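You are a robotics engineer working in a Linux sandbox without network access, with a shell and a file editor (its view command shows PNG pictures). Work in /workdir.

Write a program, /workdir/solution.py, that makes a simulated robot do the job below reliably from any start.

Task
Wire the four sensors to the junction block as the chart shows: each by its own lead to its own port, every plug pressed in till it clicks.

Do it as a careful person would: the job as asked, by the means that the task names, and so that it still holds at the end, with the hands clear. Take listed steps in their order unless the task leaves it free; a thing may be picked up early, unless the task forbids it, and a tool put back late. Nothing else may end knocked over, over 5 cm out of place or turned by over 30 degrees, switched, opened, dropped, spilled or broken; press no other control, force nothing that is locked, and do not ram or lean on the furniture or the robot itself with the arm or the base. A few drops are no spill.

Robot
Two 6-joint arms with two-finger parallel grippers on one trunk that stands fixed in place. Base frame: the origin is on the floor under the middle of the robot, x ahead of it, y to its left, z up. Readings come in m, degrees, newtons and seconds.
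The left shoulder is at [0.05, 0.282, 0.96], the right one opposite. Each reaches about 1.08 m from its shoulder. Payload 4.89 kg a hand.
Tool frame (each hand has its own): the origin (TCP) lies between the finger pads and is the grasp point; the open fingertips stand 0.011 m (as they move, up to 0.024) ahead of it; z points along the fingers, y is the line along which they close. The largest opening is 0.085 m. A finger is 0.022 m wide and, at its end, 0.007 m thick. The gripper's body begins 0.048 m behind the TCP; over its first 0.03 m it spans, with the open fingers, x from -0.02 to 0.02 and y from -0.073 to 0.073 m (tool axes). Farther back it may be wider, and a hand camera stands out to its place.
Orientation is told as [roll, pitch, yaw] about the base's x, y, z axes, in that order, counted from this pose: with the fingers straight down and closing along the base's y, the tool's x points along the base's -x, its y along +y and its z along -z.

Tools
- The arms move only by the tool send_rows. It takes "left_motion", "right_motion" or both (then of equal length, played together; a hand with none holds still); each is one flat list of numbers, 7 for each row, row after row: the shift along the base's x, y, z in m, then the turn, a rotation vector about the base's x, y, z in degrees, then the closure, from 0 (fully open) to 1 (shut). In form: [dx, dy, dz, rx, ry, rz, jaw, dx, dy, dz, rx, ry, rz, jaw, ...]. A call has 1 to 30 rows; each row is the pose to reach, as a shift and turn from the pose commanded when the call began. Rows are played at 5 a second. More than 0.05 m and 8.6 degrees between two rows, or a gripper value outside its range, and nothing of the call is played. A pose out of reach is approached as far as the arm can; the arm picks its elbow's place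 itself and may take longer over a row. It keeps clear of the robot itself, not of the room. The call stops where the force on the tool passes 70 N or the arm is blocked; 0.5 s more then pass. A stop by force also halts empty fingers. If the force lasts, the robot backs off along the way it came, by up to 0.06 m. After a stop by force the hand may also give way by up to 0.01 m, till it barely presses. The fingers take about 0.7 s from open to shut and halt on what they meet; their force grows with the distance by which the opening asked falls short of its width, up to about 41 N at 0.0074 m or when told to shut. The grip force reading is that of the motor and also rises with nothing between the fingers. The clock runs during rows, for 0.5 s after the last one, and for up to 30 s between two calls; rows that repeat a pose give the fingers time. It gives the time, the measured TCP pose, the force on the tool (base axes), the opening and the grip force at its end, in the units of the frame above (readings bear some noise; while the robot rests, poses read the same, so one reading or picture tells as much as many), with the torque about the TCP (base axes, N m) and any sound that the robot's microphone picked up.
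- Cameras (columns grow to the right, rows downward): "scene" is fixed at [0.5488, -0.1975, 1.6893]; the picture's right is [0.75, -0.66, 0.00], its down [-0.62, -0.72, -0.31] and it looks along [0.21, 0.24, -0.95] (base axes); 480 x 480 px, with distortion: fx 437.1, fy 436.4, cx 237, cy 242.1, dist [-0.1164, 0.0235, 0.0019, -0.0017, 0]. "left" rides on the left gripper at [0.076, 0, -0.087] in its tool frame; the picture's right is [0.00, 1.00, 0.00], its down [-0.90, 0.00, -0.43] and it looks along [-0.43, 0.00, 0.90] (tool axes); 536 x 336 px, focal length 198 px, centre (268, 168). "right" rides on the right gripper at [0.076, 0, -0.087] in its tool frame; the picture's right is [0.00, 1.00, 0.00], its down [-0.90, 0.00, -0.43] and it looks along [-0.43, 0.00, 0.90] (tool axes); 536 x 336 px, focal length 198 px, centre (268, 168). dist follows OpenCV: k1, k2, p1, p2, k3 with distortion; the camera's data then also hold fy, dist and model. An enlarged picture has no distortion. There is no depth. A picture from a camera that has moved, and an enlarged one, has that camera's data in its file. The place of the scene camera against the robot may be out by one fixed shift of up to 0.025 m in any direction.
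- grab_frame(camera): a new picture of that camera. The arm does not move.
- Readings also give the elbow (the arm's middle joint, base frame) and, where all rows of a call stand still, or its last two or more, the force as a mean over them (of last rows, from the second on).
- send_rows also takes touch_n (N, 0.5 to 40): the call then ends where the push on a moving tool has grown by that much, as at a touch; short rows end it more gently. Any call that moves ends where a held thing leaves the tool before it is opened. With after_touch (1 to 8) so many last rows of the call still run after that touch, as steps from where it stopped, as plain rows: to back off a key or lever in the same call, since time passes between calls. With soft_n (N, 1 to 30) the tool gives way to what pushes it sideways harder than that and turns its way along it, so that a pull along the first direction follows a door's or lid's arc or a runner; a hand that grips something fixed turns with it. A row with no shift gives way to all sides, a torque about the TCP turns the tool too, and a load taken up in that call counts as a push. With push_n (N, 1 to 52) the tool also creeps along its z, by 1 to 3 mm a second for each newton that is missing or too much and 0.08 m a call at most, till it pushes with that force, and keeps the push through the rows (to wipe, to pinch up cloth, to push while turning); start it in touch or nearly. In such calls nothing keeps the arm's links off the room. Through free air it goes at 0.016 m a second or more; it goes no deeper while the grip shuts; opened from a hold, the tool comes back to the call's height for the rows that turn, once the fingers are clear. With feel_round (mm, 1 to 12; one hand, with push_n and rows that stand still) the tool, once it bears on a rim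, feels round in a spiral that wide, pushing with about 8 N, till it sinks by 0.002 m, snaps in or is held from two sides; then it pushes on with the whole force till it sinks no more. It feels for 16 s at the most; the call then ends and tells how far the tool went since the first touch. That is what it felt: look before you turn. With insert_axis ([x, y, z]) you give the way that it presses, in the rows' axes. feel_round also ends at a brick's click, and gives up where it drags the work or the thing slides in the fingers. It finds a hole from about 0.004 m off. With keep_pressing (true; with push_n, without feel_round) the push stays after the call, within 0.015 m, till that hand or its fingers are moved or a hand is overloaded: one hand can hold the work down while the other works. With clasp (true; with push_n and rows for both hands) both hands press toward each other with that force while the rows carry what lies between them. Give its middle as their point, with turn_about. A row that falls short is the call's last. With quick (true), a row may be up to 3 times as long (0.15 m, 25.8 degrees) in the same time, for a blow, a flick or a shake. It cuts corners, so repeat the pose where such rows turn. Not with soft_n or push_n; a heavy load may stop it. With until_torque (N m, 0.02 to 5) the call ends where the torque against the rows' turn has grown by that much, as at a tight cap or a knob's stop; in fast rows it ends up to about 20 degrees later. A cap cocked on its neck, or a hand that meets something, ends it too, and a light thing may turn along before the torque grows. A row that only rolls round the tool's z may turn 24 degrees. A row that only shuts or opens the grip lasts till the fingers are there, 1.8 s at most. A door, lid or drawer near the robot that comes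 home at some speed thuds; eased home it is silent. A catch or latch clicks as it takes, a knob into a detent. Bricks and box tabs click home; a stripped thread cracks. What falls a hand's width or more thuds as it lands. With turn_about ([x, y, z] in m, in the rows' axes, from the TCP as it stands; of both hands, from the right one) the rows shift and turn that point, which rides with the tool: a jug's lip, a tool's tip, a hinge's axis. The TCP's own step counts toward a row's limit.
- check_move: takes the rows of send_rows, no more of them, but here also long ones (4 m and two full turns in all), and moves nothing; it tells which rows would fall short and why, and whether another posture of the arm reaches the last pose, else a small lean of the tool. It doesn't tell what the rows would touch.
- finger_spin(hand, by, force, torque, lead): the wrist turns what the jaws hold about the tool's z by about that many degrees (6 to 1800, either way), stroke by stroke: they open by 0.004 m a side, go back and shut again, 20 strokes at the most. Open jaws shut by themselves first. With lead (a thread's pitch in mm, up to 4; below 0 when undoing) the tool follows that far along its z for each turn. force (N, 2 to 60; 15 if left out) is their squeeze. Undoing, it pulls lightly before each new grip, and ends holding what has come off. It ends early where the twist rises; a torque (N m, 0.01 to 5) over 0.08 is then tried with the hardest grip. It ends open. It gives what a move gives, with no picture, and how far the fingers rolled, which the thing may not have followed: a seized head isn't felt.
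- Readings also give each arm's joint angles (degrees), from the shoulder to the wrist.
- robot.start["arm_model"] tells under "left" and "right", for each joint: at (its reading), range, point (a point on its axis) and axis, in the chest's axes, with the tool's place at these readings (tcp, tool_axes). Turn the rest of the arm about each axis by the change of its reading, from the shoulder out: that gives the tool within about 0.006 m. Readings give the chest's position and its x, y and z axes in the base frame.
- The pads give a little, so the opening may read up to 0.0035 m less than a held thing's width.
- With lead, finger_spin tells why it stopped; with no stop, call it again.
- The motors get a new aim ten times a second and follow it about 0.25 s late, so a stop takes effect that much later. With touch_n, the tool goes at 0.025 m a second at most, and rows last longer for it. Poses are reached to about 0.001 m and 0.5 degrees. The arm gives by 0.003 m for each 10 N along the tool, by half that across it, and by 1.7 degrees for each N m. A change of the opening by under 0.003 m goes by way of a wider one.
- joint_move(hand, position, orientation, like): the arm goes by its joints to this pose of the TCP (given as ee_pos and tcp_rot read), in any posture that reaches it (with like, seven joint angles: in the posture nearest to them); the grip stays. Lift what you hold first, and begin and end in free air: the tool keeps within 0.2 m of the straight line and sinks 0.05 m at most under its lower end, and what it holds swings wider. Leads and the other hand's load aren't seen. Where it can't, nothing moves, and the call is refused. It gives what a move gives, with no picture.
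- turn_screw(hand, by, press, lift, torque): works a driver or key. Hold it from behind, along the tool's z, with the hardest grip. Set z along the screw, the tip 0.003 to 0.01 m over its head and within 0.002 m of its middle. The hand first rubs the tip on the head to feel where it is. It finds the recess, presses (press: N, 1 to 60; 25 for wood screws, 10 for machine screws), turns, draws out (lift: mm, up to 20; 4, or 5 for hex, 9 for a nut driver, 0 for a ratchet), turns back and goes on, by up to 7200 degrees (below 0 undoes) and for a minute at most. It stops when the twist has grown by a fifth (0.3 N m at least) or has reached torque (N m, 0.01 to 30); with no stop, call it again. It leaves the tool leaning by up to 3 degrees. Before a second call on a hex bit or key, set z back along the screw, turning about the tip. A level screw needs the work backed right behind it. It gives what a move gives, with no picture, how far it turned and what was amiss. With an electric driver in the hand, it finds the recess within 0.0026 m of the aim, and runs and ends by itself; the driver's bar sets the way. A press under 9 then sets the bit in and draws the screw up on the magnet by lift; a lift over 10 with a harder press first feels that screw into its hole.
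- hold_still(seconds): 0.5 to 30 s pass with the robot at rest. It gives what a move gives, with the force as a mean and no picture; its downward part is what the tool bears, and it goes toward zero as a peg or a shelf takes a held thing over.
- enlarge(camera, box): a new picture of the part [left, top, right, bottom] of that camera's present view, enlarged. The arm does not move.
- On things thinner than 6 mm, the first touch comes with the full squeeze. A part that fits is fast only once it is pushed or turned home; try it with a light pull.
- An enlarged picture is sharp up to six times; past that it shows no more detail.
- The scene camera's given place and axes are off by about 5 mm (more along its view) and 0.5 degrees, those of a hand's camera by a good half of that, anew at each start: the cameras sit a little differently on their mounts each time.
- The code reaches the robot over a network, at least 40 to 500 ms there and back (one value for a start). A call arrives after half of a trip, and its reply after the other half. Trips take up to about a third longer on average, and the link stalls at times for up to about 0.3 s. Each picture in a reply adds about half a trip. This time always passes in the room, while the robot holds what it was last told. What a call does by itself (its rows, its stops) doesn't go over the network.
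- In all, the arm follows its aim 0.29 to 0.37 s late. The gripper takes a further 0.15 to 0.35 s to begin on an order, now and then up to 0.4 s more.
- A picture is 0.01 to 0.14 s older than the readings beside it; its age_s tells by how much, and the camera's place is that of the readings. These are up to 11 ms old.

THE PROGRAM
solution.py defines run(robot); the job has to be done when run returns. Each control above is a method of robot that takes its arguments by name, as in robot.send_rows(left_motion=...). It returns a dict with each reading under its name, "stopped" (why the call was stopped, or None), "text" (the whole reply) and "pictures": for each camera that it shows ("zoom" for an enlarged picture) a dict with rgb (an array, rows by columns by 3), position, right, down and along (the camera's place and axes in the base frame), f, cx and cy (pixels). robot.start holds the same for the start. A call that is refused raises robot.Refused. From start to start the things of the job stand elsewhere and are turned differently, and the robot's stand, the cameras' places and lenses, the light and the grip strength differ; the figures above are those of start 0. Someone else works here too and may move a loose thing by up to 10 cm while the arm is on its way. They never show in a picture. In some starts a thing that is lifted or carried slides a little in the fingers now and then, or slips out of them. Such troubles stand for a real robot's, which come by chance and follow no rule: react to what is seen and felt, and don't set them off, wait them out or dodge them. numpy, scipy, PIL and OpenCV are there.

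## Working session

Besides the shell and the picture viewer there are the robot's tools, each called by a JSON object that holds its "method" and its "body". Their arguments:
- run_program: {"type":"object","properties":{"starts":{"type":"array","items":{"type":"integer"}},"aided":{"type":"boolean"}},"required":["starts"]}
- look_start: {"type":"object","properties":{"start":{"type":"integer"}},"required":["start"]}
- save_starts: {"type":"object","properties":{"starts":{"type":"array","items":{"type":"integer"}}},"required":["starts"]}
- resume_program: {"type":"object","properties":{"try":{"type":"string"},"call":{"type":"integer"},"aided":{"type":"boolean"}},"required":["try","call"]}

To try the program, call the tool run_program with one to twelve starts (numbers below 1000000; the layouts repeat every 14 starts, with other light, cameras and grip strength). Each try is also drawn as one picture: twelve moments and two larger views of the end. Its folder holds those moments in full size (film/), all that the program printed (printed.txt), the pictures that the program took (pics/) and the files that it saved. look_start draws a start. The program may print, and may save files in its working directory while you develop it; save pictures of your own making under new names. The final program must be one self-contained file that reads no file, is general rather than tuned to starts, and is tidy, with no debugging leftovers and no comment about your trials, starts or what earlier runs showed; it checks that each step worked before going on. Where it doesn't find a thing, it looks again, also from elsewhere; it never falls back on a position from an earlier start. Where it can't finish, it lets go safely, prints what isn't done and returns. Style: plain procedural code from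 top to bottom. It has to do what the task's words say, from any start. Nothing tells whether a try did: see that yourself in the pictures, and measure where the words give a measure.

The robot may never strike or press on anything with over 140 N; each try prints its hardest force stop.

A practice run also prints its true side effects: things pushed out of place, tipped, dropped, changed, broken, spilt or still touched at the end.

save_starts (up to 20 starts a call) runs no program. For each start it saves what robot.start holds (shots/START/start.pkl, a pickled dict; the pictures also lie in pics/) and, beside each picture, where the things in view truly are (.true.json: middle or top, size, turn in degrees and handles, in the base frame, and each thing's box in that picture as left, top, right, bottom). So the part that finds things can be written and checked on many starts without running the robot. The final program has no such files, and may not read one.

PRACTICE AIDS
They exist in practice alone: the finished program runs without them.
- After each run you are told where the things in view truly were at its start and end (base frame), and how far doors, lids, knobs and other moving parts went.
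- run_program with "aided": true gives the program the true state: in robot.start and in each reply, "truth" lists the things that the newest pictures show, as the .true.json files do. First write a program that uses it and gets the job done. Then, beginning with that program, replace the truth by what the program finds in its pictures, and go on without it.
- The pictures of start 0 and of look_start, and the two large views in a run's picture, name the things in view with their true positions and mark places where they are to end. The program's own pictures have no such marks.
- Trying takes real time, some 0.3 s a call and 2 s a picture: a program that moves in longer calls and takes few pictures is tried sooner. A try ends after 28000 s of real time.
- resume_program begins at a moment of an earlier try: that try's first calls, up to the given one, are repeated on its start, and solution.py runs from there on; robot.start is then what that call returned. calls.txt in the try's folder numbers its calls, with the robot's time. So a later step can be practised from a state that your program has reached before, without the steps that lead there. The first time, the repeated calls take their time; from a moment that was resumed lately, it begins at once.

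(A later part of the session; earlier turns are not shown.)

```bash
cd /workdir && cat src/25_plug.py src/30_move.py src/40_survey.py src/45_chart.py src/50_leads.py
```

```text
# ---------------------------------------------------------------- plugs
# A plug is {"neck", "axis"}: where its coloured body meets the metal collar, and the way its tip points.

def plug_kernel(direction):
    """Filter for a top view in cells of 2 mm that answers to a plug pointing that way."""
    cells = np.stack(np.mgrid[-30:32, -30:32], -1) - 0.5
    s, t = cells @ heading(direction)[:2], np.abs(cells @ heading(direction + 90)[:2])
    beside = (np.abs(s) < 12) & (t > 10) & (t < 14) | (s < -15) & (s > -24) & (t > 6) & (t < 10)
    kernel = contrast((0.75, (np.abs(s) < 10.5) & (t < 6.5)), (0.25, (s < -12) & (s > -26) & (t < 2)),
                      (-0.6, (s > 14) & (s < 28) & (t < 5)), (-0.7, beside))
    return kernel.reshape(31, 2, 31, 2).sum((1, 3))


def spot_plugs(top, points):
    """Plugs in a top view of one colour, a cell to the millimetre, best match first."""
    top, points = cv2.blur(top, (3, 3))[::2, ::2], points[::2, ::2]
    r = 2 * np.hypot(*np.mgrid[-10:11, -10:11])
    blobs = correlate(top, contrast((1, r < 6.5), (-1, (r > 15) & (r < 20))))
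    padded, directions, plugs = np.pad(top, 21), range(0, 360, 6), []
    kernels = np.array([plug_kernel(direction) for direction in directions])
    while blobs.max() > 0.45 and len(plugs) < 12:
        i, j = np.unravel_index(np.argmax(blobs), blobs.shape)
        blobs[max(i - 9, 0):i + 10, max(j - 9, 0):j + 10] = 0
        windows = np.lib.stride_tricks.sliding_window_view(padded[i:i + 43, j:j + 43], (31, 31))
        scores = np.tensordot(kernels, windows, ((1, 2), (2, 3)))
        k = int(np.argmax(scores.max((1, 2))))
        score, place = peak(scores[k])
        axis = heading(directions[k])
        plugs.append({"neck": points[i, j] + [*(place - 6) * 0.002, 0] + axis * BODY / 2, "axis": axis, "score": score})
    plugs = sorted((plug for plug in plugs if plug["score"] > 0.55), key=lambda plug: -plug["score"])
    return [plug for k, plug in enumerate(plugs)
            if all(np.linalg.norm(plug["neck"] - better["neck"]) > 0.045 for better in plugs[:k])]


def outline(neck, axis, eye, sides):
    """Points on the outline of a plug's coloured body as seen from the eye, and outward directions there."""
    toward = eye - neck - axis * ((eye - neck) @ axis)
    u = unit(toward)
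    w = np.cross(axis, u)
    grazing = np.degrees(np.arccos(min(RADIUS / np.linalg.norm(toward), 1)))
    rear = neck - BODY * axis
    near_rim = (eye - rear) @ axis > 0
    marks = [(0, turn, 1) for turn in np.linspace(-66, 66, 12)]
    marks += [(-BODY, side * (turn if near_rim else 180 - turn), -1) for side in (-1, 1) for turn in (44, 48, 52, 56)]
    if sides:
        marks += [(-s, side * grazing, 0) for side in (-1, 1) for s in np.linspace(0.003, BODY - 0.003, 6)]
    s, turn, way = np.array(marks).T
    radial = np.outer(np.cos(np.radians(turn)), u) + np.outer(np.sin(np.radians(turn)), w)
    points = neck + np.outer(s, axis) + RADIUS * radial
    return points, np.where(way[:, None] == 0, radial, np.outer(way, axis))


def find_edges(pic, layers, points, outward, reach):
    """Where the coloured body ends near these points: pixels, unit directions of search and strengths."""
    pixels = project(pic, points)
    metre = pic["f"] / np.linalg.norm(points.mean(0) - pic["eye"])
    normals = project(pic, points + 0.001 * outward) - pixels
    normals /= np.linalg.norm(normals, axis=1, keepdims=True)
    tangents = normals[:, ::-1] * [1, -1]
    steps = np.arange(-int(2 * reach * metre) - 12, int(2 * reach * metre) + 13) / 2
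    lines = pixels[:, None] + steps[:, None] * normals[:, None]
    profile = np.mean([sample(layers, lines + k * 0.0003 * metre * tangents[:, None], outside=np.nan)
                       for k in (-1, 0, 1)], 0)
    slope = np.linalg.norm(ndimage.gaussian_filter1d(profile[..., :3], 2.5, axis=1, order=1), axis=-1)
    shade = ndimage.uniform_filter1d(np.nan_to_num(profile[..., 3]), 5, axis=1)
    gate = np.clip(np.roll(shade, 7, 1) - 0.8 * np.roll(shade, -7, 1), 0, 1)
    worth = np.nan_to_num(slope * gate * (1 - 0.4 * (steps / steps[-1]) ** 2))
    rows = np.arange(len(points))
    best = np.argmax(worth[:, 7:-7], 1) + 7
    best += np.argmax([np.nan_to_num(slope[rows, best + k]) for k in range(-2, 3)], 0) - 2
    a, b, c = (np.nan_to_num(slope[rows, best + k]) for k in (-1, 0, 1))
    offsets = steps[best] + np.clip(0.25 * (a - c) / np.minimum(a - 2 * b + c, -1e-6), -0.25, 0.25)
    return pixels + offsets[:, None] * normals, normals, np.clip(worth[rows, best] / 0.01 - 0.2, 0, 1)


def fit_plug(pics, colour, plug, beliefs, reaches, sides=True):
    """Fit a plug to its outline in some pictures. "fit" is the share of the outline that matches.

    beliefs(neck, axis) gives further misses, in standard deviations, from what else is known.
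    """
    layers = [np.dstack([pic["rgb"], tint(pic["rgb"], colour)]) for pic in pics]

    def misses(x, edges):
        rows = []
        for pic, (pixels, normals, strengths) in zip(pics, edges):
            points, _ = outline(x[:3], unit(x[3:]), pic["eye"], sides)
            rows.append(strengths * np.sum((project(pic, points) - pixels) * normals, 1) / 0.5)
        return np.concatenate(rows + [[(np.linalg.norm(x[3:]) - 1) / 0.01], beliefs(x[:3], unit(x[3:]))])

    x = np.array([*plug["neck"], *plug["axis"]])
    for reach in reaches:
        edges = [find_edges(pic, layer, *outline(x[:3], unit(x[3:]), pic["eye"], sides), reach)
                 for pic, layer in zip(pics, layers)]
        fit = least_squares(misses, x, args=(edges,), loss="soft_l1", max_nfev=20, x_scale=[0.001] * 3 + [0.05] * 3)
        x = fit.x
    strengths = np.concatenate([edge[2] for edge in edges])
    matching = (strengths > 0.3) & (np.abs(fit.fun[:len(strengths)]) < 4 * strengths)
    return {"neck": x[:3], "axis": unit(x[3:]), "fit": float(matching.mean())}
# ---------------------------------------------------------------- moving and looking

def attitude(yaw, pitch, roll=0.0):
    """Tool axes (as columns) for angles as the robot reads them."""
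    return Rot.from_euler("xyz", [roll, pitch, yaw], degrees=True).as_matrix() @ DOWN_AXES


def angles(axes):
    return Rot.from_matrix(axes @ DOWN_AXES).as_euler("xyz", degrees=True)[::-1]


def tool_pose(job, hand):
    reading = job["reading"]
    return np.array(reading[hand + "_ee_pos"]), attitude(*reading[hand + "_tcp_rot"][::-1])


def raised(pose, height):
    return pose[0] + height * UP, pose[1]


def row_count(start, goal):
    change = angles(goal[1]) - angles(start[1])
    return max(np.linalg.norm(goal[0] - start[0]) / 0.04, (np.linalg.norm(change) + 0.5 * abs(change[2])) / 7.5)


def line(start, goal, rows):
    """Poses from one to another; yaw and pitch change evenly."""
    a, b = angles(start[1]), angles(goal[1])
    return [(start[0] + (goal[0] - start[0]) * k / rows, attitude(*(a + (b - a) * k / rows)))
            for k in range(1, rows + 1)]


def as_rows(start, poses, opening):
    jaw = float(np.clip(1 - opening / 0.085, 0, 1))
    return [float(x) for p, axes in poses for x in
            [*(p - start[0]), *Rot.from_matrix(axes @ start[1].T).as_rotvec(degrees=True), jaw]]


def send(job, rows, **options):
    reply = job["robot"].send_rows(**{hand + "_motion": rows[hand] for hand in rows}, **options)
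    job["reading"] = reply
    return reply


def travel(job, *stages, pace=1.0, **options):
    """Take one hand or both through stages, each {hand: pose}. Tells whether nothing stopped them."""
    starts = {hand: tool_pose(job, hand) for stage in stages for hand in stage}
    paths = {hand: [start] for hand, start in starts.items()}
    for stage in stages + ({},):
        rows = int(max([row_count(paths[hand][-1], goal) for hand, goal in stage.items()], default=0) / pace) + 1
        for hand, path in paths.items():
            path += line(path[-1], stage.get(hand, path[-1]), rows)
    for first in range(1, max(map(len, paths.values())), 24):
        reply = send(job, {hand: as_rows(path[first - 1], path[first:first + 24], job["opening"][hand])
                           for hand, path in paths.items()}, **options)
        if reply["stopped"] or "out of reach" in reply["text"]:
            log("  travel:", (reply["stopped"] or "")[:90], brief(reply))
            return False
    return True


def shift(job, hand, by, rows=1, rest=0, **options):
    """Shift a hand from where it was last told to be."""
    poses = [(np.asarray(by, float) * min(k, rows) / rows, DOWN_AXES) for k in range(1, rows + rest + 1)]
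    return send(job, {hand: as_rows((np.zeros(3), DOWN_AXES), poses, job["opening"][hand])}, **options)


def set_jaws(job, hand, opening):
    job["opening"][hand] = opening
    return shift(job, hand, [0, 0, 0], rest=1)


def photo(job, hand, box=None):
    """A hand camera's picture or an enlarged part of it, with grey made neutral and its true pose."""
    reply = job["robot"].enlarge(camera=hand, box=list(box)) if box else job["robot"].grab_frame(camera=hand)
    note_truth(job, reply)
    pic = reply["pictures"]["zoom" if box else hand]
    eye, axes = camera_pose(pic, job["mount"][hand])
    rgb = pic["rgb"].astype(np.float32) / 255 * job["gain"][hand]
    return dict(pic, rgb=rgb, eye=eye, axes=axes)


def viewpoint(target, yaw, pitch, distance):
    """Tool pose that shows a point in the middle of VIEW_BOX from this distance."""
    axes = attitude(yaw, pitch)
    return target - axes @ (CAMERA_PLACE + distance * VIEW_RAY), axes
# ---------------------------------------------------------------- first look at the bench

def home(job, hand, out=0.22):
    return np.array([0.66, job["centre"] + SIDE[hand] * out, 1.12]), attitude(0, -15)


def balance(job, hand):
    """Set a camera's colour gains so that the bench top is a neutral grey."""
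    job["gain"][hand] = np.ones(3, np.float32)
    pic = photo(job, hand, WIDE_BOX)
    pixels = pic["rgb"][130:250].reshape(-1, 3)
    bright = pixels[pixels.min(1) > np.percentile(pixels.min(1), 50)]
    job["gain"][hand] = (0.52 / np.median(bright, 0)).astype(np.float32)
    return dict(pic, rgb=pic["rgb"] * job["gain"][hand])


def measure_fixture(job, hand, fixture):
    """Look at a fixture from several sides: gives its exact place and calibrates the hand's camera."""
    pics = []
    for yaw, pitch, distance in ((0, -20, 0.2), (40, -22, 0.22), (0, -45, 0.2), (-40, -22, 0.22)):
        travel(job, {hand: viewpoint(fixture["middle"], yaw, pitch, distance)})
        pics.append(photo(job, hand, VIEW_BOX))
    mount = np.zeros(6)
    for reach in (0.016, 0.004, 0.002):
        views = []
        for pic in pics:
            eye, axes = camera_pose(pic, mount)
            views.append((pic, see_sockets(FIXTURE[hand], fixture, dict(pic, eye=eye, axes=axes), reach)))
        if sum(len(found) for _, found in views) < 10:
            return None
        fixture, mount, pixel_error = adjust(fixture, views, mount)
    log(FIXTURE[hand], pixel_error, fixture, mount)
    if pixel_error > 0.6:
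        return None
    job["mount"][hand] = mount
    return fixture


def survey(job):
    """Find the sensors with the left camera and the block with the right one."""
    for hand in HANDS:
        for out in (0.22, 0.06, 0.38, -0.08):
            travel(job, {hand: home(job, hand, out), OTHER[hand]: home(job, OTHER[hand], 0.46)})
            score, fixture = spot_fixture(FIXTURE[hand], balance(job, hand))
            job["fixture"][hand] = measure_fixture(job, hand, fixture) if score > 0.6 else None
            if job["fixture"][hand]:
                break
        else:
            return False
        travel(job, {hand: home(job, hand, 0.46)})
    middle = np.mean([fixture["middle"] for fixture in job["fixture"].values()], 0)
    job["centre"], job["back"], job["bench"] = middle[1], middle[0], middle[2] - SOCKET_RISE
    return True


def new_job(robot):
    return {"robot": robot, "reading": robot.start, "opening": dict.fromkeys(HANDS, 0.085), "centre": 0.0,
            "mount": {hand: np.zeros(6) for hand in HANDS}, "gain": {}, "fixture": {}, "hold": {}, "seated": set(),
            "layings": 0}
# ---------------------------------------------------------------- the wiring chart

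def straight_strokes(rgb, colour):
    """Ends of the long, straight, roughly level strokes of one colour in a picture, the longest first."""
    labels = ndimage.label(tint(rgb, colour) > 0.3, np.ones((3, 3)))[0]
    strokes = []
    for k, box in enumerate(ndimage.find_objects(labels), 1):
        pixels = (np.argwhere(labels[box] == k) + [box[0].start, box[1].start])[:, ::-1]
        if np.ptp(pixels[:, 0]) > max(40, 1.5 * np.ptp(pixels[:, 1])):
            slope, level = np.polyfit(*pixels.T, 1)
            if np.std(pixels[:, 1] - slope * pixels[:, 0]) < 0.04 * np.ptp(pixels[:, 0]):
                strokes.append([(x, slope * x + level) for x in (pixels[:, 0].max() + 0.5, pixels[:, 0].min() - 0.5)])
    return sorted(strokes, key=lambda ends: ends[1][0] - ends[0][0])[:5]


def find_chart(rgb):
    """The colours of the chart's lines from top to bottom, and the mapping from the chart to the picture.

    On the chart, line k runs from (0, k) to (1, k). A hand's camera shows it upside down.
    """
    ideal = np.array([(x, k) for k in range(4) for x in (0, 1)], float)
    best = 0.03, None
    for strokes in itertools.product(*(straight_strokes(rgb, colour) for colour in HUES)):
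        order = np.argsort([-ends[0][1] - ends[1][1] for ends in strokes])
        ends = np.concatenate([strokes[k] for k in order])
        mapping = cv2.findHomography(ideal, ends)[0]
        lengths = np.linalg.norm(ends[::2] - ends[1::2], axis=1)
        if mapping is not None and lengths.min() > 0.6 * lengths.max():
            miss = np.abs(cv2.perspectiveTransform(ideal[None], mapping)[0] - ends).max() / lengths.mean()
            if miss < best[0]:
                best = miss, ([list(HUES)[k] for k in order], mapping)
    return best[1]
# ---------------------------------------------------------------- leads on the bench

def socket_of(job, colour, hand):
    return sockets(job["fixture"][hand])[job["chart"][colour][hand]]


def fixture_frame(fixture):
    return np.array([heading(fixture["yaw"]), heading(fixture["yaw"] + 90), UP])


def fixture_distance(job, points):
    """Distance of points from the fixtures and the plugs in them; below zero inside."""
    distances = []
    for hand, fixture in job["fixture"].items():
        local = (points - [*fixture["middle"][:2], job["bench"]]) @ fixture_frame(fixture).T
        boxes = [([near, -half, -1], [far, half, top]) for near, far, half, top in SHAPES[FIXTURE[hand]]]
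        for colour in job["chart"]:
            if (colour, hand) in job["seated"]:
                y = (1.5 - job["chart"][colour][hand]) * PITCH
                boxes.append(([-RADIUS, y - RADIUS, -1], [RADIUS, y + RADIUS, SOCKET_RISE + 0.045]))
        for low, high in boxes:
            beyond = np.maximum(low - local, local - high)
            distances.append(np.linalg.norm(np.maximum(beyond, 0), axis=-1) + np.minimum(beyond.max(-1), 0))
    return np.min(distances, 0)


def top_view(job, pic, colour, points):
    """How much each of these points looks like that lead. The yellow sensors are left out."""
    shade = tint(pic["rgb"], colour)
    if colour == "yellow":
        fixture = job["fixture"]["left"]
        box = np.array([[x, y, z] for x in (-0.02, 0.02) for y in (-0.098, 0.098) for z in (-0.04, 0.002)])
        corners = project(pic, fixture["middle"] + box @ fixture_frame(fixture))
        cv2.fillConvexPoly(shade, cv2.convexHull(np.clip(corners, -9999, 9999).astype(np.int32)), 0)
    return sample(shade, project(pic, points))


def make_view(job, points, tops):
    """Top views by colour, with the plugs in them that are neither in a hand nor in a socket."""
    plugs = {}
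    for colour, top in tops.items():
        taken = [socket_of(job, colour, hand) for hand in HANDS if (colour, hand) in job["seated"]]
        taken += [tool_pose(job, hand)[0] for hand, hold in job["hold"].items() if hold["colour"] == colour]
        plugs[colour] = [plug for plug in (spot_plugs(top, points) if len(taken) < 2 else [])
                         if all(np.linalg.norm((plug["neck"] - place)[:2]) > 0.06 for place in taken)][:2 - len(taken)]
    return {"points": points, "tops": tops, "plugs": plugs}


def look_over(job, out=0.22):
    """Look over the bench with the cameras of the free hands."""
    hands = [hand for hand in HANDS if hand not in job["hold"]]
    job["opening"].update(dict.fromkeys(hands, 0.06))
    travel(job, {hand: home(job, hand, out) for hand in hands})
    points = level_grid([job["back"] - 0.38, job["centre"] - 0.66], [job["back"] + 0.1, job["centre"] + 0.66],
                        job["bench"] + 0.005, 0.001)
    tops = {colour: np.zeros(points.shape[:2], np.float32) for colour in HUES}
    bare = np.zeros(points.shape[:2], bool)
    for hand in hands:
        pic = photo(job, hand, WIDE_BOX)
        share = (SIDE[hand] * (points[..., 1] - job["centre"]) > -0.004) | (len(hands) == 1)
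        for colour in HUES:
            tops[colour] = np.maximum(tops[colour], top_view(job, pic, colour, points) * share)
        hsv = cv2.cvtColor(cv2.blur(sample(pic["rgb"], project(pic, points)), (5, 5)), cv2.COLOR_RGB2HSV)
        bare |= share & (hsv[..., 1] < 0.15) & (hsv[..., 2] > 0.2)
    bare = cv2.morphologyEx(bare.astype(np.uint8), cv2.MORPH_CLOSE, np.ones((35, 35), np.uint8)) > 0
    edge = points[int(np.median(np.argmax(bare[:, 460:860], 0))), 0, 0]
    job["view"] = dict(make_view(job, points, tops), bare=bare, edge=edge)
    return job["view"]


def breaks(view, colour):
    """Places where a lead is hidden on its way from one plug to the other."""
    labels = ndimage.label(view["tops"][colour] > 0.25, np.ones((3, 3)))[0]
    shown = (labels > 0) & (np.bincount(labels.ravel())[labels] > 30)
    points, pieces = view["points"][shown], labels[shown]
    if len(view["plugs"][colour]) < 2 or not len(points):
        return []
    first, last = (pieces[cKDTree(points).query(plug["neck"] - plug["axis"] * BODY / 2)[1]]
                   for plug in view["plugs"][colour])
    joined, places = pieces == first, []
    while not joined[pieces == last].any():
        distances, nearest = cKDTree(points[joined]).query(points[~joined])
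        k = np.argmin(distances)
        places.append((points[~joined][k] + points[joined][nearest[k]]) / 2)
        joined |= pieces == pieces[~joined][k]
    return places


def burdens(view, colour):
    """Where other leads lie across this one, each with the length that has to slide off when it is lifted."""
    found = []
    for place in breaks(view, colour):
        about = np.linalg.norm(view["points"] - place, axis=-1) < 0.004
        shades = {other: view["tops"][other][about].mean() for other in HUES if other != colour}
        other = max(shades, key=shades.get)
        if shades[other] > 0.15:
            found.append((place, min([np.linalg.norm(plug["neck"] - place) for plug in view["plugs"][other]], default=0)))
    return found


def clutter(job, view, colour):
    """Points of the other leads' cables, and of their plugs, that lie on the bench."""
    others = [other for other in HUES if other != colour and (other, "right") not in job["seated"]]
    cables = np.any([view["tops"][other] > 0.5 for other in others] + [view["tops"][colour] > 1], 0)
    plugs = [np.zeros((0, 3))]
    for plug in (plug for other in others for plug in view["plugs"][other]):
        for s in np.arange(-BODY, NOSE, 0.002):
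            across = np.cross(UP, plug["axis"]) * (RADIUS if s < COLLAR else RADIUS / 2)
            plugs.append(plug["neck"] + s * plug["axis"] + np.outer([-1, 0, 1], across))
    return view["points"][cables], np.concatenate(plugs)
```

```bash
cd /workdir && cat src/60_grasp.py src/70_insert.py
```

```text
# ---------------------------------------------------------------- taking a plug
# A hold is a plug in the tool's frame, with its "colour" and whether it is "firm" enough to plug in.

def gripper_points(opening):
    """Points on the outside of a gripper, in its tool frame."""
    half = opening / 2
    profile = [(0.011, half + 0.0075, 0.0235), (0.011, half + 0.0135, 0.018), (0.011, half + 0.0135, 0.002),
               (0.011, half + 0.0135, -0.014), (0.018, half + 0.031, -0.022), (0.018, 0.06, -0.05),
               (0.018, 0.067, -0.075), (0.011, half, 0.0235)]
    points = [(i * x, j * y, z) for x, y, z in profile for i in (-1, 0, 1) for j in (-1, 1)]
    points += [(x, y, z) for x, z in ((0.081, -0.082), (0.098, -0.108), (-0.057, -0.08)) for y in (-0.025, 0, 0.025)]
    return np.array(points)


def grasp_pose(plug, tilt, depth):
    """Tool pose that leans over a plug's cable, with the fingers' heels this far under its axis."""
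    axis = plug["axis"]
    up = unit(UP - axis * axis[2])
    sin, cos = np.sin(np.radians(tilt)), np.cos(np.radians(tilt))
    x, z = cos * axis + sin * up, sin * axis - cos * up
    axes = np.array([x, np.cross(z, x), z]).T
    return plug["neck"] - (0.016 if tilt else 0.021) * axis - depth * up - axes @ FINGER_HEEL, axes


def lane(plug, points, start, end):
    """How near to a plug's axis some points come alongside this stretch of it."""
    along = unit(plug["axis"] * [1, 1, 0])
    s, t = ((points - plug["neck"]) @ np.array([along, np.cross(UP, along)]).T).T
    return float(np.min(np.abs(t[(s > start) & (s < end)]), initial=0.05))


def plan_grasp(job, hand, plug, cables, plugs):
    """The best way to take a plug: leaning and deep, or else upright and over the cables, only to move it."""
    upright = grasp_pose(plug, 0, 0.0024)
    ways = [(True, grasp_pose(plug, tilt, 0.007)) for tilt in (30, 42)]
    ways += [(False, upright), (False, (upright[0], upright[1] * [-1, -1, 1]))]
    options = []
    for rank, (firm, pose) in enumerate(ways):
        yaw, pitch, _ = angles(pose[1])
        room = lane(plug, plugs, -0.025, 0.003) - 0.003
        if firm:
            room = min(room, lane(plug, cables, -0.021, -0.007))
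        if not YAW_RANGE[hand][0] < yaw < YAW_RANGE[hand][1] or abs(pitch) > 55:
            room = -1.0
        for opening in (0.03, 0.026, 0.023, 0.02):
            spare = min(room - opening / 2 - 0.0075,
                        fixture_distance(job, pose[0] + gripper_points(opening) @ pose[1].T).min() - 0.001)
            worth = min(spare, opening / 2 - RADIUS, 0.005) + 0.01 * (firm and spare > 0) - 0.0005 * rank
            options.append({"pose": pose, "opening": opening, "firm": firm, "spare": spare, "worth": worth})
    return max(options, key=lambda option: option["worth"])


def on_bench(job, firmness):
    def beliefs(neck, axis):
        return [firmness * (neck[2] - job["bench"] - RADIUS) / 0.003, firmness * axis[2] / 0.08]
    return beliefs


def lies_flat(job, plug):
    return abs(plug["neck"][2] - job["bench"] - RADIUS) < 0.002 and abs(plug["axis"][2]) < 0.07


def look_closely(job, hand, colour, guess):
    """Look down on the place where a plug should lie. Gives the plug, the picture and what lies about."""
    job["opening"][hand] = 0.06
    travel(job, {hand: viewpoint(guess["neck"], 0, -16, 0.24)})
    pic = photo(job, hand, VIEW_BOX)
    points = level_grid(guess["neck"] - 0.16, guess["neck"] + 0.16, job["bench"] + 0.005, 0.001)
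    view = make_view(job, points, {other: top_view(job, pic, other, points) for other in HUES})
    for plug in view["plugs"][colour]:
        plug = fit_plug([pic], colour, plug, on_bench(job, 1), (0.005, 0.002, 0.0015))
        log("  near", plug["neck"], plug["axis"], plug["fit"], true_miss(job, colour, plug))
        if plug["fit"] > 0.6 and abs(plug["neck"][2] - job["bench"]) < 0.09:
            return plug, pic, clutter(job, view, colour)
    return None


def holding(job, hand):
    """Whether the fingers stand as they do on one plug. Forgets the hold if they do not."""
    if not 0.0125 < job["reading"][hand + "_finger_gap"] < 0.0165:
        log("  gap", hand, job["reading"][hand + "_finger_gap"])
        job["hold"].pop(hand, None)
    return hand in job["hold"]


def grip(job, hand, colour, plug, firm):
    """Shut the fingers on a plug that lies between them, and note how it sits."""
    set_jaws(job, hand, 0.0)
    place, axes = tool_pose(job, hand)
    job["hold"][hand] = {"colour": colour, "firm": firm, "neck": (plug["neck"] - place) @ axes * [1, 0, 1],
                         "axis": unit(plug["axis"] @ axes * [1, 0, 1])}
    log("  told", job["hold"][hand]["neck"] * 1000, state(job, hand))
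    return holding(job, hand)


def rise(job, hand, opening=0.024):
    """Open the fingers a little and take them up and away."""
    set_jaws(job, hand, opening)
    job["hold"].pop(hand, None)
    shift(job, hand, 0.09 * UP, rows=5)


def grasp(job, hand, colour, guess):
    """Take the plug that lies about there. Tells "held", "cramped" or "missed"."""
    seen = look_closely(job, hand, colour, guess)
    if seen is None:
        return "missed"
    plug, first, about = seen
    plan = plan_grasp(job, hand, plug, *about)
    log("  plan", plan["firm"], plan["opening"], plan["spare"], angles(plan["pose"][1]))
    job["opening"][hand] = plan["opening"]
    if plan["spare"] < -0.001 or not travel(job, {hand: raised(plan["pose"], 0.1)}, {hand: raised(plan["pose"], 0.04)}):
        return "cramped"
    second = photo(job, hand, HOVER_BOX)
    plug = fit_plug([first, second], colour, plug, on_bench(job, 0.3), (0.005, 0.002, 0.001))
    log("  both", plug["neck"], plug["axis"], plug["fit"], true_miss(job, colour, plug))
    flat = lies_flat(job, plug)
    if flat:
        plug["axis"] = unit(plug["axis"] * [1, 1, 0])
    plan = plan_grasp(job, hand, plug, *about)
    if plug["fit"] < 0.7 or plan["spare"] < -0.003:
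        rise(job, hand, job["opening"][hand])
        return "missed"
    job["opening"][hand] = plan["opening"]
    travel(job, {hand: raised(plan["pose"], 0.04)}, {hand: raised(plan["pose"], 0.022)})
    touched = not travel(job, {hand: raised(plan["pose"], -0.003 * (flat and plan["firm"]))}, pace=0.05, touch_n=3)
    place, axes = tool_pose(job, hand)
    short = place[2] - plan["pose"][0][2]
    log("  down", place - plan["pose"][0], plan["firm"], state(job, hand))
    if touched:
        if flat and plan["firm"] and short < 0.0015:
            plug["neck"][2] = (place + axes @ FINGER_HEEL)[2] + RADIUS
        shift(job, hand, 0.001 * UP)
    if short < (0.0055 if plan["firm"] else 0.002) and grip(job, hand, colour, plug, plan["firm"] and short < 0.003):
        return "held"
    rise(job, hand, plan["opening"])
    return "missed"


# ---------------------------------------------------------------- moving a lead on the bench

def aim_pose(job, hand, neck, bearing, dip=0.0):
    """Tool pose that has the held plug's neck at this place and its tip to that bearing, so far below level."""
    hold = job["hold"][hand]
    x, _, z = hold["axis"]
    axes = attitude(bearing - 180 * np.sign(bearing) * (x > 0), np.degrees(np.arctan(z / x)) - dip * np.sign(x))
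    return neck - axes @ hold["neck"], axes


def held_neck(job, hand):
    place, axes = tool_pose(job, hand)
    return place + axes @ job["hold"][hand]["neck"]


def far_end(job, hand):
    """Where the other end of the lead in this hand is, and how far from there this end lies easily."""
    colour, other, here = job["hold"][hand]["colour"], OTHER[hand], held_neck(job, hand)
    if (colour, other) in job["seated"]:
        return socket_of(job, colour, other), 0.39
    if other in job["hold"]:
        end = held_neck(job, other)
        return end, 0.39 if end[2] > job["bench"] + 0.08 else 0.48
    return max([plug["neck"] for plug in job["view"]["plugs"][colour]] + [here - [0, SIDE[hand] * 0.35, 0]],
               key=lambda end: np.linalg.norm(end - here)), 0.48


def open_bench(job, colour):
    """Places on the bench before the fixtures, and how much room there is about each for a plug of this lead."""
    view = job["view"]
    taken = np.any([~view["bare"]] + [view["tops"][other] > 0.4 for other in HUES if other != colour], 0)
    points, room = view["points"][::5, ::5], ndimage.distance_transform_edt(~taken)[::5, ::5] * 0.001
    ahead = (points[..., 0] > job["back"] - 0.2) & (points[..., 0] < job["back"] - 0.04)
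    return points[ahead], np.minimum(room, fixture_distance(job, points) - 0.035)[ahead]


def set_down(job, hand):
    """Lay the held plug on the nearest free part of the bench, pointing away from the lead's other end."""
    points, room = open_bench(job, job["hold"][hand]["colour"])
    end, easy = far_end(job, hand)
    span = np.linalg.norm(points - end, axis=-1)
    wrong = np.maximum(np.abs(span - easy) - 0.035, 0)
    wrong += np.maximum(0.75 * span - SIDE[hand] * (points[:, 1] - end[1]), 0)
    best = np.argmin(np.linalg.norm(points - held_neck(job, hand), axis=-1) + 12 * np.maximum(0.04 - room, 0) + 30 * wrong)
    log("  spot", points[best], room[best], span[best], wrong[best])
    bearing = np.degrees(np.arctan2(*(points[best] - end)[1::-1]))
    pose = aim_pose(job, hand, [*(points[best] + 0.012 * heading(bearing))[:2], job["bench"] + RADIUS], bearing)
    here = tool_pose(job, hand)
    height = max(here[0][2] - pose[0][2], 0.045)
    travel(job, {hand: raised(here, pose[0][2] + height - here[0][2])}, {hand: raised(pose, height)},
           {hand: raised(pose, 0.025)}, pace=0.6)
    if not travel(job, {hand: pose}, pace=0.06, touch_n=3):
        shift(job, hand, 0.001 * UP)
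    log("  set down", state(job, hand))
    rise(job, hand, 0.028)


def lay_out(job, hand):
    """Lift a lead by its held plug till it hangs free, and lay it down straight with its far plug in the open."""
    points, room = open_bench(job, job["hold"][hand]["colour"])
    job["layings"] += 1
    wish = [job["back"] - 0.14, -SIDE[hand] * (0.07, 0.12)[job["layings"] % 2], job["bench"]]
    spot = points[np.argmin(np.sum(((points - wish) / [0.03, 0.05, 1]) ** 2, 1) - np.minimum(room, 0.04) / 0.008)]
    poses = [aim_pose(job, hand, spot + [-near, SIDE[hand] * out, height], SIDE[hand] * bearing, dip)
             for near, out, height, bearing, dip in LAYING]
    log("  lay", spot)
    travel(job, {OTHER[hand]: home(job, OTHER[hand], 0.5)})
    travel(job, {hand: raised(tool_pose(job, hand), 0.08)}, pace=0.2)
    travel(job, {hand: poses[0]}, {hand: poses[1]}, pace=0.5)
    if holding(job, hand):
        travel(job, *({hand: pose} for pose in poses[2:]), pace=0.5)
    log("  drawn", state(job, hand))
# ---------------------------------------------------------------- plugging in

def upright_pose(job, hand, hold, neck):
    """Tool pose that has a held plug pointing straight down with its neck at this place."""
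    axes = attitude(job["fixture"][hand]["yaw"], np.degrees(np.arctan2(hold["axis"][2], hold["axis"][0])) - 90)
    return neck - axes @ hold["neck"], axes


def see_hold(job, hand):
    """Look how far the plug has slid along in the fingers. Tells whether it can still be pressed home."""
    hold, (place, axes) = job["hold"][hand], tool_pose(job, hand)
    told = {"neck": place + axes @ hold["neck"], "axis": axes @ hold["axis"]}

    def beliefs(neck, axis):
        slide = (neck - told["neck"]) @ told["axis"]
        return [slide / 0.01, *(neck - told["neck"] - slide * told["axis"]) / 0.0001, *(axis - told["axis"]) / 0.002]

    plug = fit_plug([photo(job, hand, HOLD_BOX)], hold["colour"], told, beliefs, (0.007, 0.003, 0.0015), sides=False)
    slide = (plug["neck"] - told["neck"]) @ told["axis"]
    log("  see", round(slide * 1000, 1), plug["fit"])
    log("  hold", hand, true_hold(job, hand))
    if plug["fit"] > 0.2:
        hold["neck"] = hold["neck"] + slide * hold["axis"]
    return (FINGER_TOE - hold["neck"]) @ hold["axis"] < COLLAR - 0.0015


def carry(job, colour):
    """Lift the lead by its held plugs and bring them, pointing down, before their sockets."""
    necks = {hand: socket_of(job, colour, hand) + [-0.09, 0, 0.08] for hand in HANDS}
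    if len(job["hold"]) == 2:
        necks["right"][1] = necks["left"][1] - np.clip(necks["left"][1] - necks["right"][1], 0.28, 0.35)
    goals = {hand: upright_pose(job, hand, hold, necks[hand]) for hand, hold in job["hold"].items()}
    lifted = {}
    for hand, goal in goals.items():
        place, axes = tool_pose(job, hand)
        place += 0.025 * unit(far_end(job, hand)[0] - place) + [0.3 * max(goal[0][0] - place[0], 0), 0, 0]
        lifted[hand] = np.array([*place[:2], job["bench"] + 0.15]), line((place, axes), goal, 6)[0][1]
    return travel(job, lifted, pace=0.17) and travel(job, goals, pace=0.7)


def press_home(job, hand, socket):
    """Lower the held plug into the socket under it and press it in. Tells whether it clicked home."""
    def height():
        return (held_neck(job, hand) - socket)[2]

    heard = shift(job, hand, (0.011 - height()) * UP, rows=10, touch_n=7)["text"]
    log("  touch", held_neck(job, hand) - socket, state(job, hand))
    if height() > NOSE - 0.0035:
        heard += shift(job, hand, [0, 0, 0], rest=3, push_n=12, feel_round=6, insert_axis=[0, 0, -1])["text"]
        log("  feel", held_neck(job, hand) - socket, state(job, hand))
    if height() < NOSE - 0.0035:
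        heard += shift(job, hand, -0.022 * UP, rows=14, touch_n=16)["text"]
        log("  press", held_neck(job, hand) - socket, state(job, hand))
    return "snap" in heard and "pop" not in heard.split("snap")[-1] and height() < COLLAR + 0.003


def back_off(job, hand):
    """Let go of a plug in its socket and leave the fixture the way the hand came."""
    set_jaws(job, hand, 0.028)
    job["hold"].pop(hand, None)
    place, axes = tool_pose(job, hand)
    back = place - 0.07 * heading(job["fixture"][hand]["yaw"]) + 0.015 * UP
    travel(job, {hand: (back, axes)}, {hand: (back + [-0.06, SIDE[hand] * 0.03, 0.06], axes)}, pace=0.7)
    travel(job, {hand: home(job, hand, 0.36 if OTHER[hand] in job["hold"] else 0.22)})


def plug_in(job, hand, colour):
    """Plug in the held end of a lead. If that fails, the hold is marked for taking anew."""
    socket, back = socket_of(job, colour, hand), heading(job["fixture"][hand]["yaw"])

    def over(offset, height):
        return {hand: upright_pose(job, hand, job["hold"][hand], socket + offset * back + (NOSE + height) * UP)}

    travel(job, over(-0.05, 0.035), over(0, 0.018), pace=0.7)
    if holding(job, hand) and see_hold(job, hand):
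        travel(job, over(0, 0.009))
        travel(job, over(0, 0.004), touch_n=7)
        if holding(job, hand) and press_home(job, hand, socket):
            job["seated"].add((colour, hand))
            back_off(job, hand)
            return True
        shift(job, hand, 0.03 * UP, rows=6, rest=1)
    place, axes = tool_pose(job, hand)
    travel(job, {hand: (place + 0.02 * UP, axes)}, {hand: (place + 0.04 * UP - 0.11 * back, axes)}, pace=0.7)
    if holding(job, hand):
        job["hold"][hand]["firm"] = False
    return False


def take_seated(job, hand, colour):
    """Grip the plug that should stand in a socket. Tells whether it is there."""
    socket, back = socket_of(job, colour, hand), heading(job["fixture"][hand]["yaw"])
    plug = {"neck": socket + COLLAR * UP, "axis": -UP}
    pose = upright_pose(job, hand, NEAT_HOLD, plug["neck"])
    job["opening"][hand] = 0.034
    job["seated"].discard((colour, hand))
    travel(job, {hand: (pose[0] - 0.12 * back + 0.06 * UP, pose[1])}, {hand: (pose[0] - 0.035 * back, pose[1])})
    if travel(job, {hand: pose}, pace=0.1, touch_n=5) and grip(job, hand, colour, plug, True):
        return True
    back_off(job, hand)
    return False


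def unplug(job, hand, colour):
    if take_seated(job, hand, colour):
        place, axes = tool_pose(job, hand)
        travel(job, {hand: (place + 0.035 * UP, axes)}, {hand: (place + [-0.11, 0, 0.07], axes)}, pace=0.4)


def stands_home(job, hand, colour, pic):
    """Whether a picture shows that lead's plug fully down in its socket."""
    neck = socket_of(job, colour, hand) + COLLAR * UP

    def beliefs(place, axis):
        return [*(place - neck) / [0.00005, 0.0005, 0.01], *axis[:2] / 0.002]

    plug = fit_plug([pic], colour, {"neck": neck, "axis": -UP}, beliefs, (0.005, 0.002, 0.001))
    log("  stands", colour, hand, plug["neck"] - neck, plug["fit"])
    return plug["fit"] > 0.5 and np.linalg.norm(plug["neck"] - neck) < 0.0025


def inspect(job):
    """Look at all plugs that are in; press on those that do not show as home, and note those that are out."""
    for hand in HANDS:
        doubtful = [colour for colour in HUES if (colour, hand) in job["seated"]]
        for yaw, pitch in ((0, -55), (SIDE[hand] * -20, -45)):
            if doubtful:
                travel(job, {OTHER[hand]: home(job, OTHER[hand], 0.4)})
                travel(job, {hand: viewpoint(job["fixture"][hand]["middle"] + 0.02 * UP, yaw, pitch, 0.26)})
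                pic = photo(job, hand, ROW_BOX)
                doubtful = [colour for colour in doubtful if not stands_home(job, hand, colour, pic)]
        for colour in doubtful:
            if take_seated(job, hand, colour):
                shift(job, hand, 0.025 * UP, rows=8, rest=1)
                plug_in(job, hand, colour)
                if hand in job["hold"]:
                    set_down(job, hand)
        travel(job, {hand: home(job, hand, 0.4)})
```

```bash
cd /workdir && cat src/90_run.py t10.py tests/chart.py dev.py ed.py mont.py sm.py lg.sh mkr.py; ls runs/020_start17 runs/020_start17/pics
```

```text
# ---------------------------------------------------------------- the job

def open_ends(job, colour):
    return [hand for hand in HANDS if (colour, hand) not in job["seated"]]


def share_out(job, colour):
    """Which hand is to take which loose plug of a lead, and how well it can: {hand: (plug, plan)}."""
    hands = [hand for hand in open_ends(job, colour) if hand not in job["hold"]]
    plugs = sorted(job["view"]["plugs"][colour], key=lambda plug: -plug["neck"][1])
    if len(hands) == 2 and len(plugs) == 1:
        hands = ["left" if plugs[0]["neck"][1] > job["centre"] else "right"]
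    about = clutter(job, job["view"], colour)
    return {hand: (plug, plan_grasp(job, hand, plug, *about)) for hand, plug in zip(hands, plugs)}


def next_lead(job, colours):
    """The lead that lies on top and is easiest to take."""
    def merit(colour):
        plans = [plan for _, plan in share_out(job, colour).values()]
        whole = sum(length for _, length in burdens(job["view"], colour))
        log(colour, whole, [(round(p["score"], 2), p["neck"][:2]) for p in job["view"]["plugs"][colour]], [(p["firm"], round(p["spare"], 4)) for p in plans])
        return 3 * sum(max(plan["worth"], -0.01) for plan in plans) - whole - 0.1 * (len(plans) < 2)

    return max(colours, key=merit)


def secure(job, colours):
    """Look over the bench, and lay any plug that hangs over its edge back on it."""
    look_over(job)
    log("edge", job["view"]["edge"] - job["back"])
    for colour in colours * 2:
        for hand, (plug, _) in share_out(job, colour).items():
            if plug["neck"][0] < job["view"]["edge"] + 0.005:
                log("===== secure", colour)
                if grasp(job, hand, colour, plug) == "held":
                    set_down(job, hand)
                look_over(job)
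                break


def take_next(job, colour, tries):
    """Try for the loose plug of a lead that has been tried least and is easiest to take."""
    choices = share_out(job, colour)
    if not choices:
        return "missed"
    hand = min(choices, key=lambda hand: (tries[hand], -choices[hand][1]["worth"]))
    outcome = grasp(job, hand, colour, choices[hand][0])
    log(" ", hand, outcome)
    tries[hand] += outcome != "held"
    if outcome == "held":
        job["view"]["plugs"][colour] = [plug for plug in job["view"]["plugs"][colour] if plug is not choices[hand][0]]
    return outcome


def wire(job, colour):
    """Plug in both ends of a lead, a step at a time, looking again after each mishap."""
    tries, rounds, misses, fresh = dict.fromkeys(HANDS, 0), 0, 0, True
    crossings = [place[1] for place, _ in burdens(job["view"], colour)]
    tangled = bool(crossings)
    if tangled:
        middle = np.mean([plug["neck"][1] for plug in job["view"]["plugs"][colour]])
        tries["left" if np.mean(crossings) > middle else "right"] = 1
    while open_ends(job, colour) and rounds < 12:
        snapshot(job, colour)
        ends = open_ends(job, colour)
        held = [hand for hand in ends if hand in job["hold"] and holding(job, hand)]
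        unfit = [hand for hand in held if not job["hold"][hand]["firm"]]
        if held == ends and unfit:
            set_down(job, unfit[0])
        elif held == ends:
            carry(job, colour)
            for hand in ends:
                if not (all(holding(job, end) for end in open_ends(job, colour)) and plug_in(job, hand, colour)):
                    break
            tangled = len(job["hold"]) == 1 and len(open_ends(job, colour)) == 2
        elif tangled and held:
            lay_out(job, held[0])
            tangled, misses = False, 0
        elif tangled and len(ends) == 1:
            unplug(job, OTHER[ends[0]], colour)
        else:
            if not fresh:
                look_over(job, out=(0.22, 0.1, 0.34)[misses % 3])
            outcome = take_next(job, colour, tries)
            misses += outcome != "held"
            tangled |= outcome == "cramped" or misses >= 2
            if outcome == "held":
                fresh, misses = True, 0
                continue
        rounds, fresh = rounds + 1, False
    for hand in list(job["hold"]):
        if holding(job, hand):
            set_down(job, hand)


def run(robot):
    job = new_job(robot)
    if not survey(job):
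        print("Not done: the sensors or the junction block were not found.")
        return
    job["chart"] = {"yellow": {"left": 0, "right": 2}, "blue": {"left": 1, "right": 0},
                    "orange": {"left": 2, "right": 3}, "green": {"left": 3, "right": 1}}
    dump(job)
    for _ in range(3):
        colours = [colour for colour in HUES if open_ends(job, colour)]
        if not colours:
            break
        while colours:
            secure(job, colours)
            colour = next_lead(job, colours)
            colours.remove(colour)
            log("=====", colour)
            wire(job, colour)
        inspect(job)
    travel(job, {hand: home(job, hand, 0.4) for hand in HANDS})
    for colour in HUES:
        for hand in open_ends(job, colour):
            print(f"Not done: the {colour} lead is not plugged into the {FIXTURE[hand]}.")
exec(open('dev.py').read())
ims=[]
for s in range(12):
    p=load(f'runs/008_start{s}/pics/006_left'); wb(p)
    r=find_chart(p['rgb']); print(s, r and r[0])
    if r and len(ims)<3:
        G=grid([-0.7,-0.7],[0,0.01],[0.004,0],(440,540))
        ims.append(sample(p['rgb'],cv2.perspectiveTransform(G,r[1])))
top=np.hstack(ims[:2])
j=pickle.load(open('runs/017_start14/job.pkl','rb'))
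fs=sorted(glob.glob('runs/017_start14/pics/*zoom.png')); row=[]
for h,f in (('left',fs[1]),('right',fs[6])):
    p=load(f,j['gain'][h],j['mount'][h]); fx=j['fixture'][h]; F=fixture_frame(fx)
    G=grid(fx['middle']+0.02*F[0]+0.108*F[1],-0.0004*F[0],-0.0004*F[1],(160,540))
    row.append(sample(p['rgb'],project(p,G)))
save('v/a.png',np.vstack([top,np.hstack(row)]))
def run(robot):
    job = new_job(robot)
    survey(job)
    dump(job)
    for hand, aside, yaw, pitch, distance in (("left", 0, -12, -38, 0.55), ("right", 0, 12, -38, 0.55), ("left", 0.1, 0, -32, 0.55)):
        target = np.array([job["back"] + 0.27, job["centre"] + aside, job["bench"] + 0.11])
        travel(job, {OTHER[hand]: home(job, OTHER[hand], 0.46)}, {hand: viewpoint(target, yaw, pitch, distance)})
        photo(job, hand, VIEW_BOX)
import glob, json, pickle, sys, time
import os; os.chdir("/tmp")
exec(''.join(open(f).read()+'\n' for f in sorted(glob.glob('/workdir/src/*.py'))))
os.chdir("/workdir")
np.set_printoptions(precision=4,suppress=True,linewidth=170)
def load(p,gain=None,mount=None):
    p=p[:-4] if p.endswith('.png') else p
    d=json.load(open(p+'.json')); d={k:(np.array(v) if isinstance(v,list) else v) for k,v in d.items()}
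    rgb=cv2.imread(p+'.png')[:,:,::-1].astype(np.float32)/255
    d['rgb']=rgb*(np.ones(3,np.float32) if gain is None else gain)
    d['eye'],d['axes']=camera_pose(d,np.zeros(6) if mount is None else mount)
    return d
def save(f,rgb):
    cv2.imwrite(f,(np.clip(rgb,0,1)*255).astype(np.uint8)[...,::-1] if rgb.ndim==3 else (np.clip(rgb,0,1)*255).astype(np.uint8))
def wb(p):
    G=level_grid([0.66,p['eye'][1]-0.15],[0.8,p['eye'][1]+0.15],0.74,0.004)
    tab=np.median(sample(p['rgb'],project(p,G)).reshape(-1,3),0)
    g=(0.5/tab).astype(np.float32); p['rgb']=p['rgb']*g
    return g
def sub(f,a,b):
    f='/workdir/src/'+f; s=open(f).read(); assert s.count(a)==1,(f,a,s.count(a)); open(f,'w').write(s.replace(a,b))
def cut(f,a,b,new=''):
    f='/workdir/src/'+f; s=open(f).read(); i=s.index(a); j=s.index(b,i) if b else len(s); open(f,'w').write(s[:i]+new+s[j:])
import sys, cv2, numpy as np
out=sys.argv[1]; cols=int(sys.argv[2]); sc=float(sys.argv[3]); fs=sys.argv[4:]
ims=[cv2.imread(f) for f in fs]
ims=[cv2.resize(i,None,fx=sc,fy=sc,interpolation=cv2.INTER_CUBIC if sc>1 else cv2.INTER_AREA) for i in ims]
H=max(i.shape[0] for i in ims); W=max(i.shape[1] for i in ims)
rows=(len(ims)+cols-1)//cols
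M=np.zeros((rows*H,cols*W,3),np.uint8)
for k,(i,f) in enumerate(zip(ims,fs)):
    cv2.putText(i,f.split('/')[-1][:-4],(3,12),0,0.45,(0,0,255),1)
    M[k//cols*H:k//cols*H+i.shape[0],k%cols*W:k%cols*W+i.shape[1]]=i
cv2.imwrite(out,M)
import sys,re,glob,numpy as np
# one line per lead: events only
for d in sorted(glob.glob('/workdir/runs/%s_start*'%sys.argv[1]),key=lambda d:int(d.split('start')[1])):
    if len(sys.argv)>2 and d.split('start')[1] not in sys.argv[2:]: continue
    out=d.split('/')[-1]+':'
    for l in open(d+'/log.txt'):
        w=l.split()
        if not w: continue
        if w[0]=='=====': out+="\n  "+" ".join(w[1:])+":"
        elif w[0] in('left','right') and len(w)==2: out+=' %s-%s'%(w[0][0].upper(),w[1])
        elif w[0]=='plan' and w[1]=='False': out+=' (move)'
        elif w[0]=='gap': out+=' GAP'+w[2]
        elif w[0]=='set': out+=' setdown'
        elif w[0]=='drawn': out+=' drawn'
        elif w[0]=='feel': out+=' feel'
        elif w[0]=='press': out+=' press' if 'snap' in l else ' press?'
        elif w[0]=='travel:' and 'changed by as much' not in l and 'the force on the tool changed' not in l: out+=' STOP['+l.strip()[8:90]+']'
        elif w[0]=='hold':
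            m=re.search(r'\[(.*?)\] tilt (\S+) est (\S+)',l)
            if m:
                v=[float(x) for x in m.group(1).split()]
                if max(map(abs,v))>1.9 or int(m.group(2))>3: out+=' SLID%s t%s'%(v,m.group(2))
        elif w[0]=='stands':
            v=[float(x) for x in re.search(r'\[(.*?)\]',l).group(1).split()]
            out+=(' ' if 'stand' in out.split('\n')[-1] else '\n  stand ')+'%s%s %.1f/%.2f'%(w[1][0],w[2][0].upper(),v[2]*1000,float(w[-1]))
        if 'pop' in l or 'thud' in l: out+=' POP/THUD'
    print(out)
    p=open(d+'/printed.txt').read().strip()
    if p: print('  PRINTED',p[-600:])
#!/bin/bash
# lg.sh run [pattern-to-drop]
sed 's/np.float64//g; s/array//g; s/\[.stopped in row[^]]*\]//; s/stopped in row [0-9]* ([a-z]* hand)//; s/the force on the to[a-z ]*/touch/; s/the [a-z]* tool went since the first touch: //; s/  */ /g' runs/$1/log.txt | grep -v -E "${2:-^ (near|over|told|travel: :|aim|both|end|plan)}" | cut -c1-200
# mkr.py run t "python body" : solution.py that resumes from the snapshot nearest to time t; prints the call number
import sys,pickle,subprocess,numpy as np
run,t,body=sys.argv[1],float(sys.argv[2]),sys.argv[3]
sn=pickle.load(open('/workdir/runs/%s/snaps.pkl'%run,'rb'))
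k=min(sn,key=lambda k:abs(k-t)); colour,job=sn[k]
calls=[l.split() for l in open('/workdir/runs/%s/calls.txt'%run)]
n=min((c for c in calls if c[3]=='send_rows'),key=lambda c:abs(float(c[1])-k))
subprocess.run('/workdir/mk.sh')
np.set_printoptions(precision=8)
open('/workdir/solution.py','a').write('''
def run(robot):
    from numpy import array, float32
    job = new_job(robot)
    job.update(%r)
    colour = %r
%s
''' % (job,colour,'\n'.join('    '+l for l in body.split('\n'))))
print('snapshot',k,colour,list(job['hold']),job['seated'],'call',n[0],n[1])
runs/020_start17:
calls.txt
film
film.png
job.pkl
log.txt
pics
printed.txt
solution.py
truth.txt

runs/020_start17/pics:
000_left.json
000_left.png
000_right.json
000_right.png
000_scene.json
000_scene.png
002_zoom.json
002_zoom.png
005_zoom.json
005_zoom.png
007_zoom.json
007_zoom.png
010_zoom.json
010_zoom.png
012_zoom.json
012_zoom.png
016_zoom.json
016_zoom.png
019_zoom.json
019_zoom.png
021_zoom.json
021_zoom.png
024_zoom.json
024_zoom.png
026_zoom.json
026_zoom.png
029_zoom.json
029_zoom.png
031_zoom.json
031_zoom.png
034_zoom.json
034_zoom.png
037_zoom.json
037_zoom.png
039_zoom.json
039_zoom.png
043_zoom.json
043_zoom.png
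047_zoom.json
047_zoom.png
050_zoom.json
050_zoom.png
```

```bash
cd /workdir && cat runs/020_start17/log.txt; cat runs/020_start17/calls.txt | head -60; python3 mont.py v/a.png 3 0.8 runs/020_start17/pics/0{02,05,07,10,12,16,19,21,24,26,29,31,34,37,39,43,47,50}_zoom.png
```

```text
sensors 0.1026 {'middle': array([0.8854, 0.1348, 0.7884]), 'yaw': np.float64(-0.31887039682026375)} [-0.0001  0.0024 -0.0047 -0.0022 -0.0036  0.0008]
block 0.7177 {'middle': array([ 0.8847, -0.1342,  0.7521]), 'yaw': np.float64(0.35069656659641946)} [-0.0009 -0.0216  0.0254  0.0247  0.0077 -0.0061]
block 0.0762 {'middle': array([ 0.8847, -0.1346,  0.7892]), 'yaw': np.float64(-0.002289305224217444)} [ 0.     -0.0002 -0.0001 -0.0016  0.0009 -0.0049]
1 2.2 s send_rows
2 2.6 s enlarge
3 7.6 s send_rows
4 8.0 s enlarge
5 10.7 s send_rows
6 11.1 s enlarge
7 13.8 s send_rows
8 14.2 s enlarge
9 17.0 s send_rows
10 17.3 s enlarge
11 21.8 s send_rows
12 24.1 s send_rows
13 24.5 s enlarge
14 29.3 s send_rows
15 29.7 s enlarge
16 32.2 s send_rows
17 32.6 s enlarge
18 35.3 s send_rows
19 35.7 s enlarge
20 38.4 s send_rows
21 38.8 s enlarge
22 42.7 s send_rows
23 43.1 s enlarge
24 47.6 s send_rows
25 48.0 s enlarge
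26 50.5 s send_rows
27 50.9 s enlarge
28 53.6 s send_rows
29 54.0 s enlarge
30 56.8 s send_rows
31 57.2 s enlarge
32 61.8 s send_rows
33 65.6 s send_rows
34 65.9 s enlarge
35 71.9 s send_rows
36 73.1 s send_rows
37 73.4 s enlarge
38 79.4 s send_rows
39 79.8 s enlarge
```

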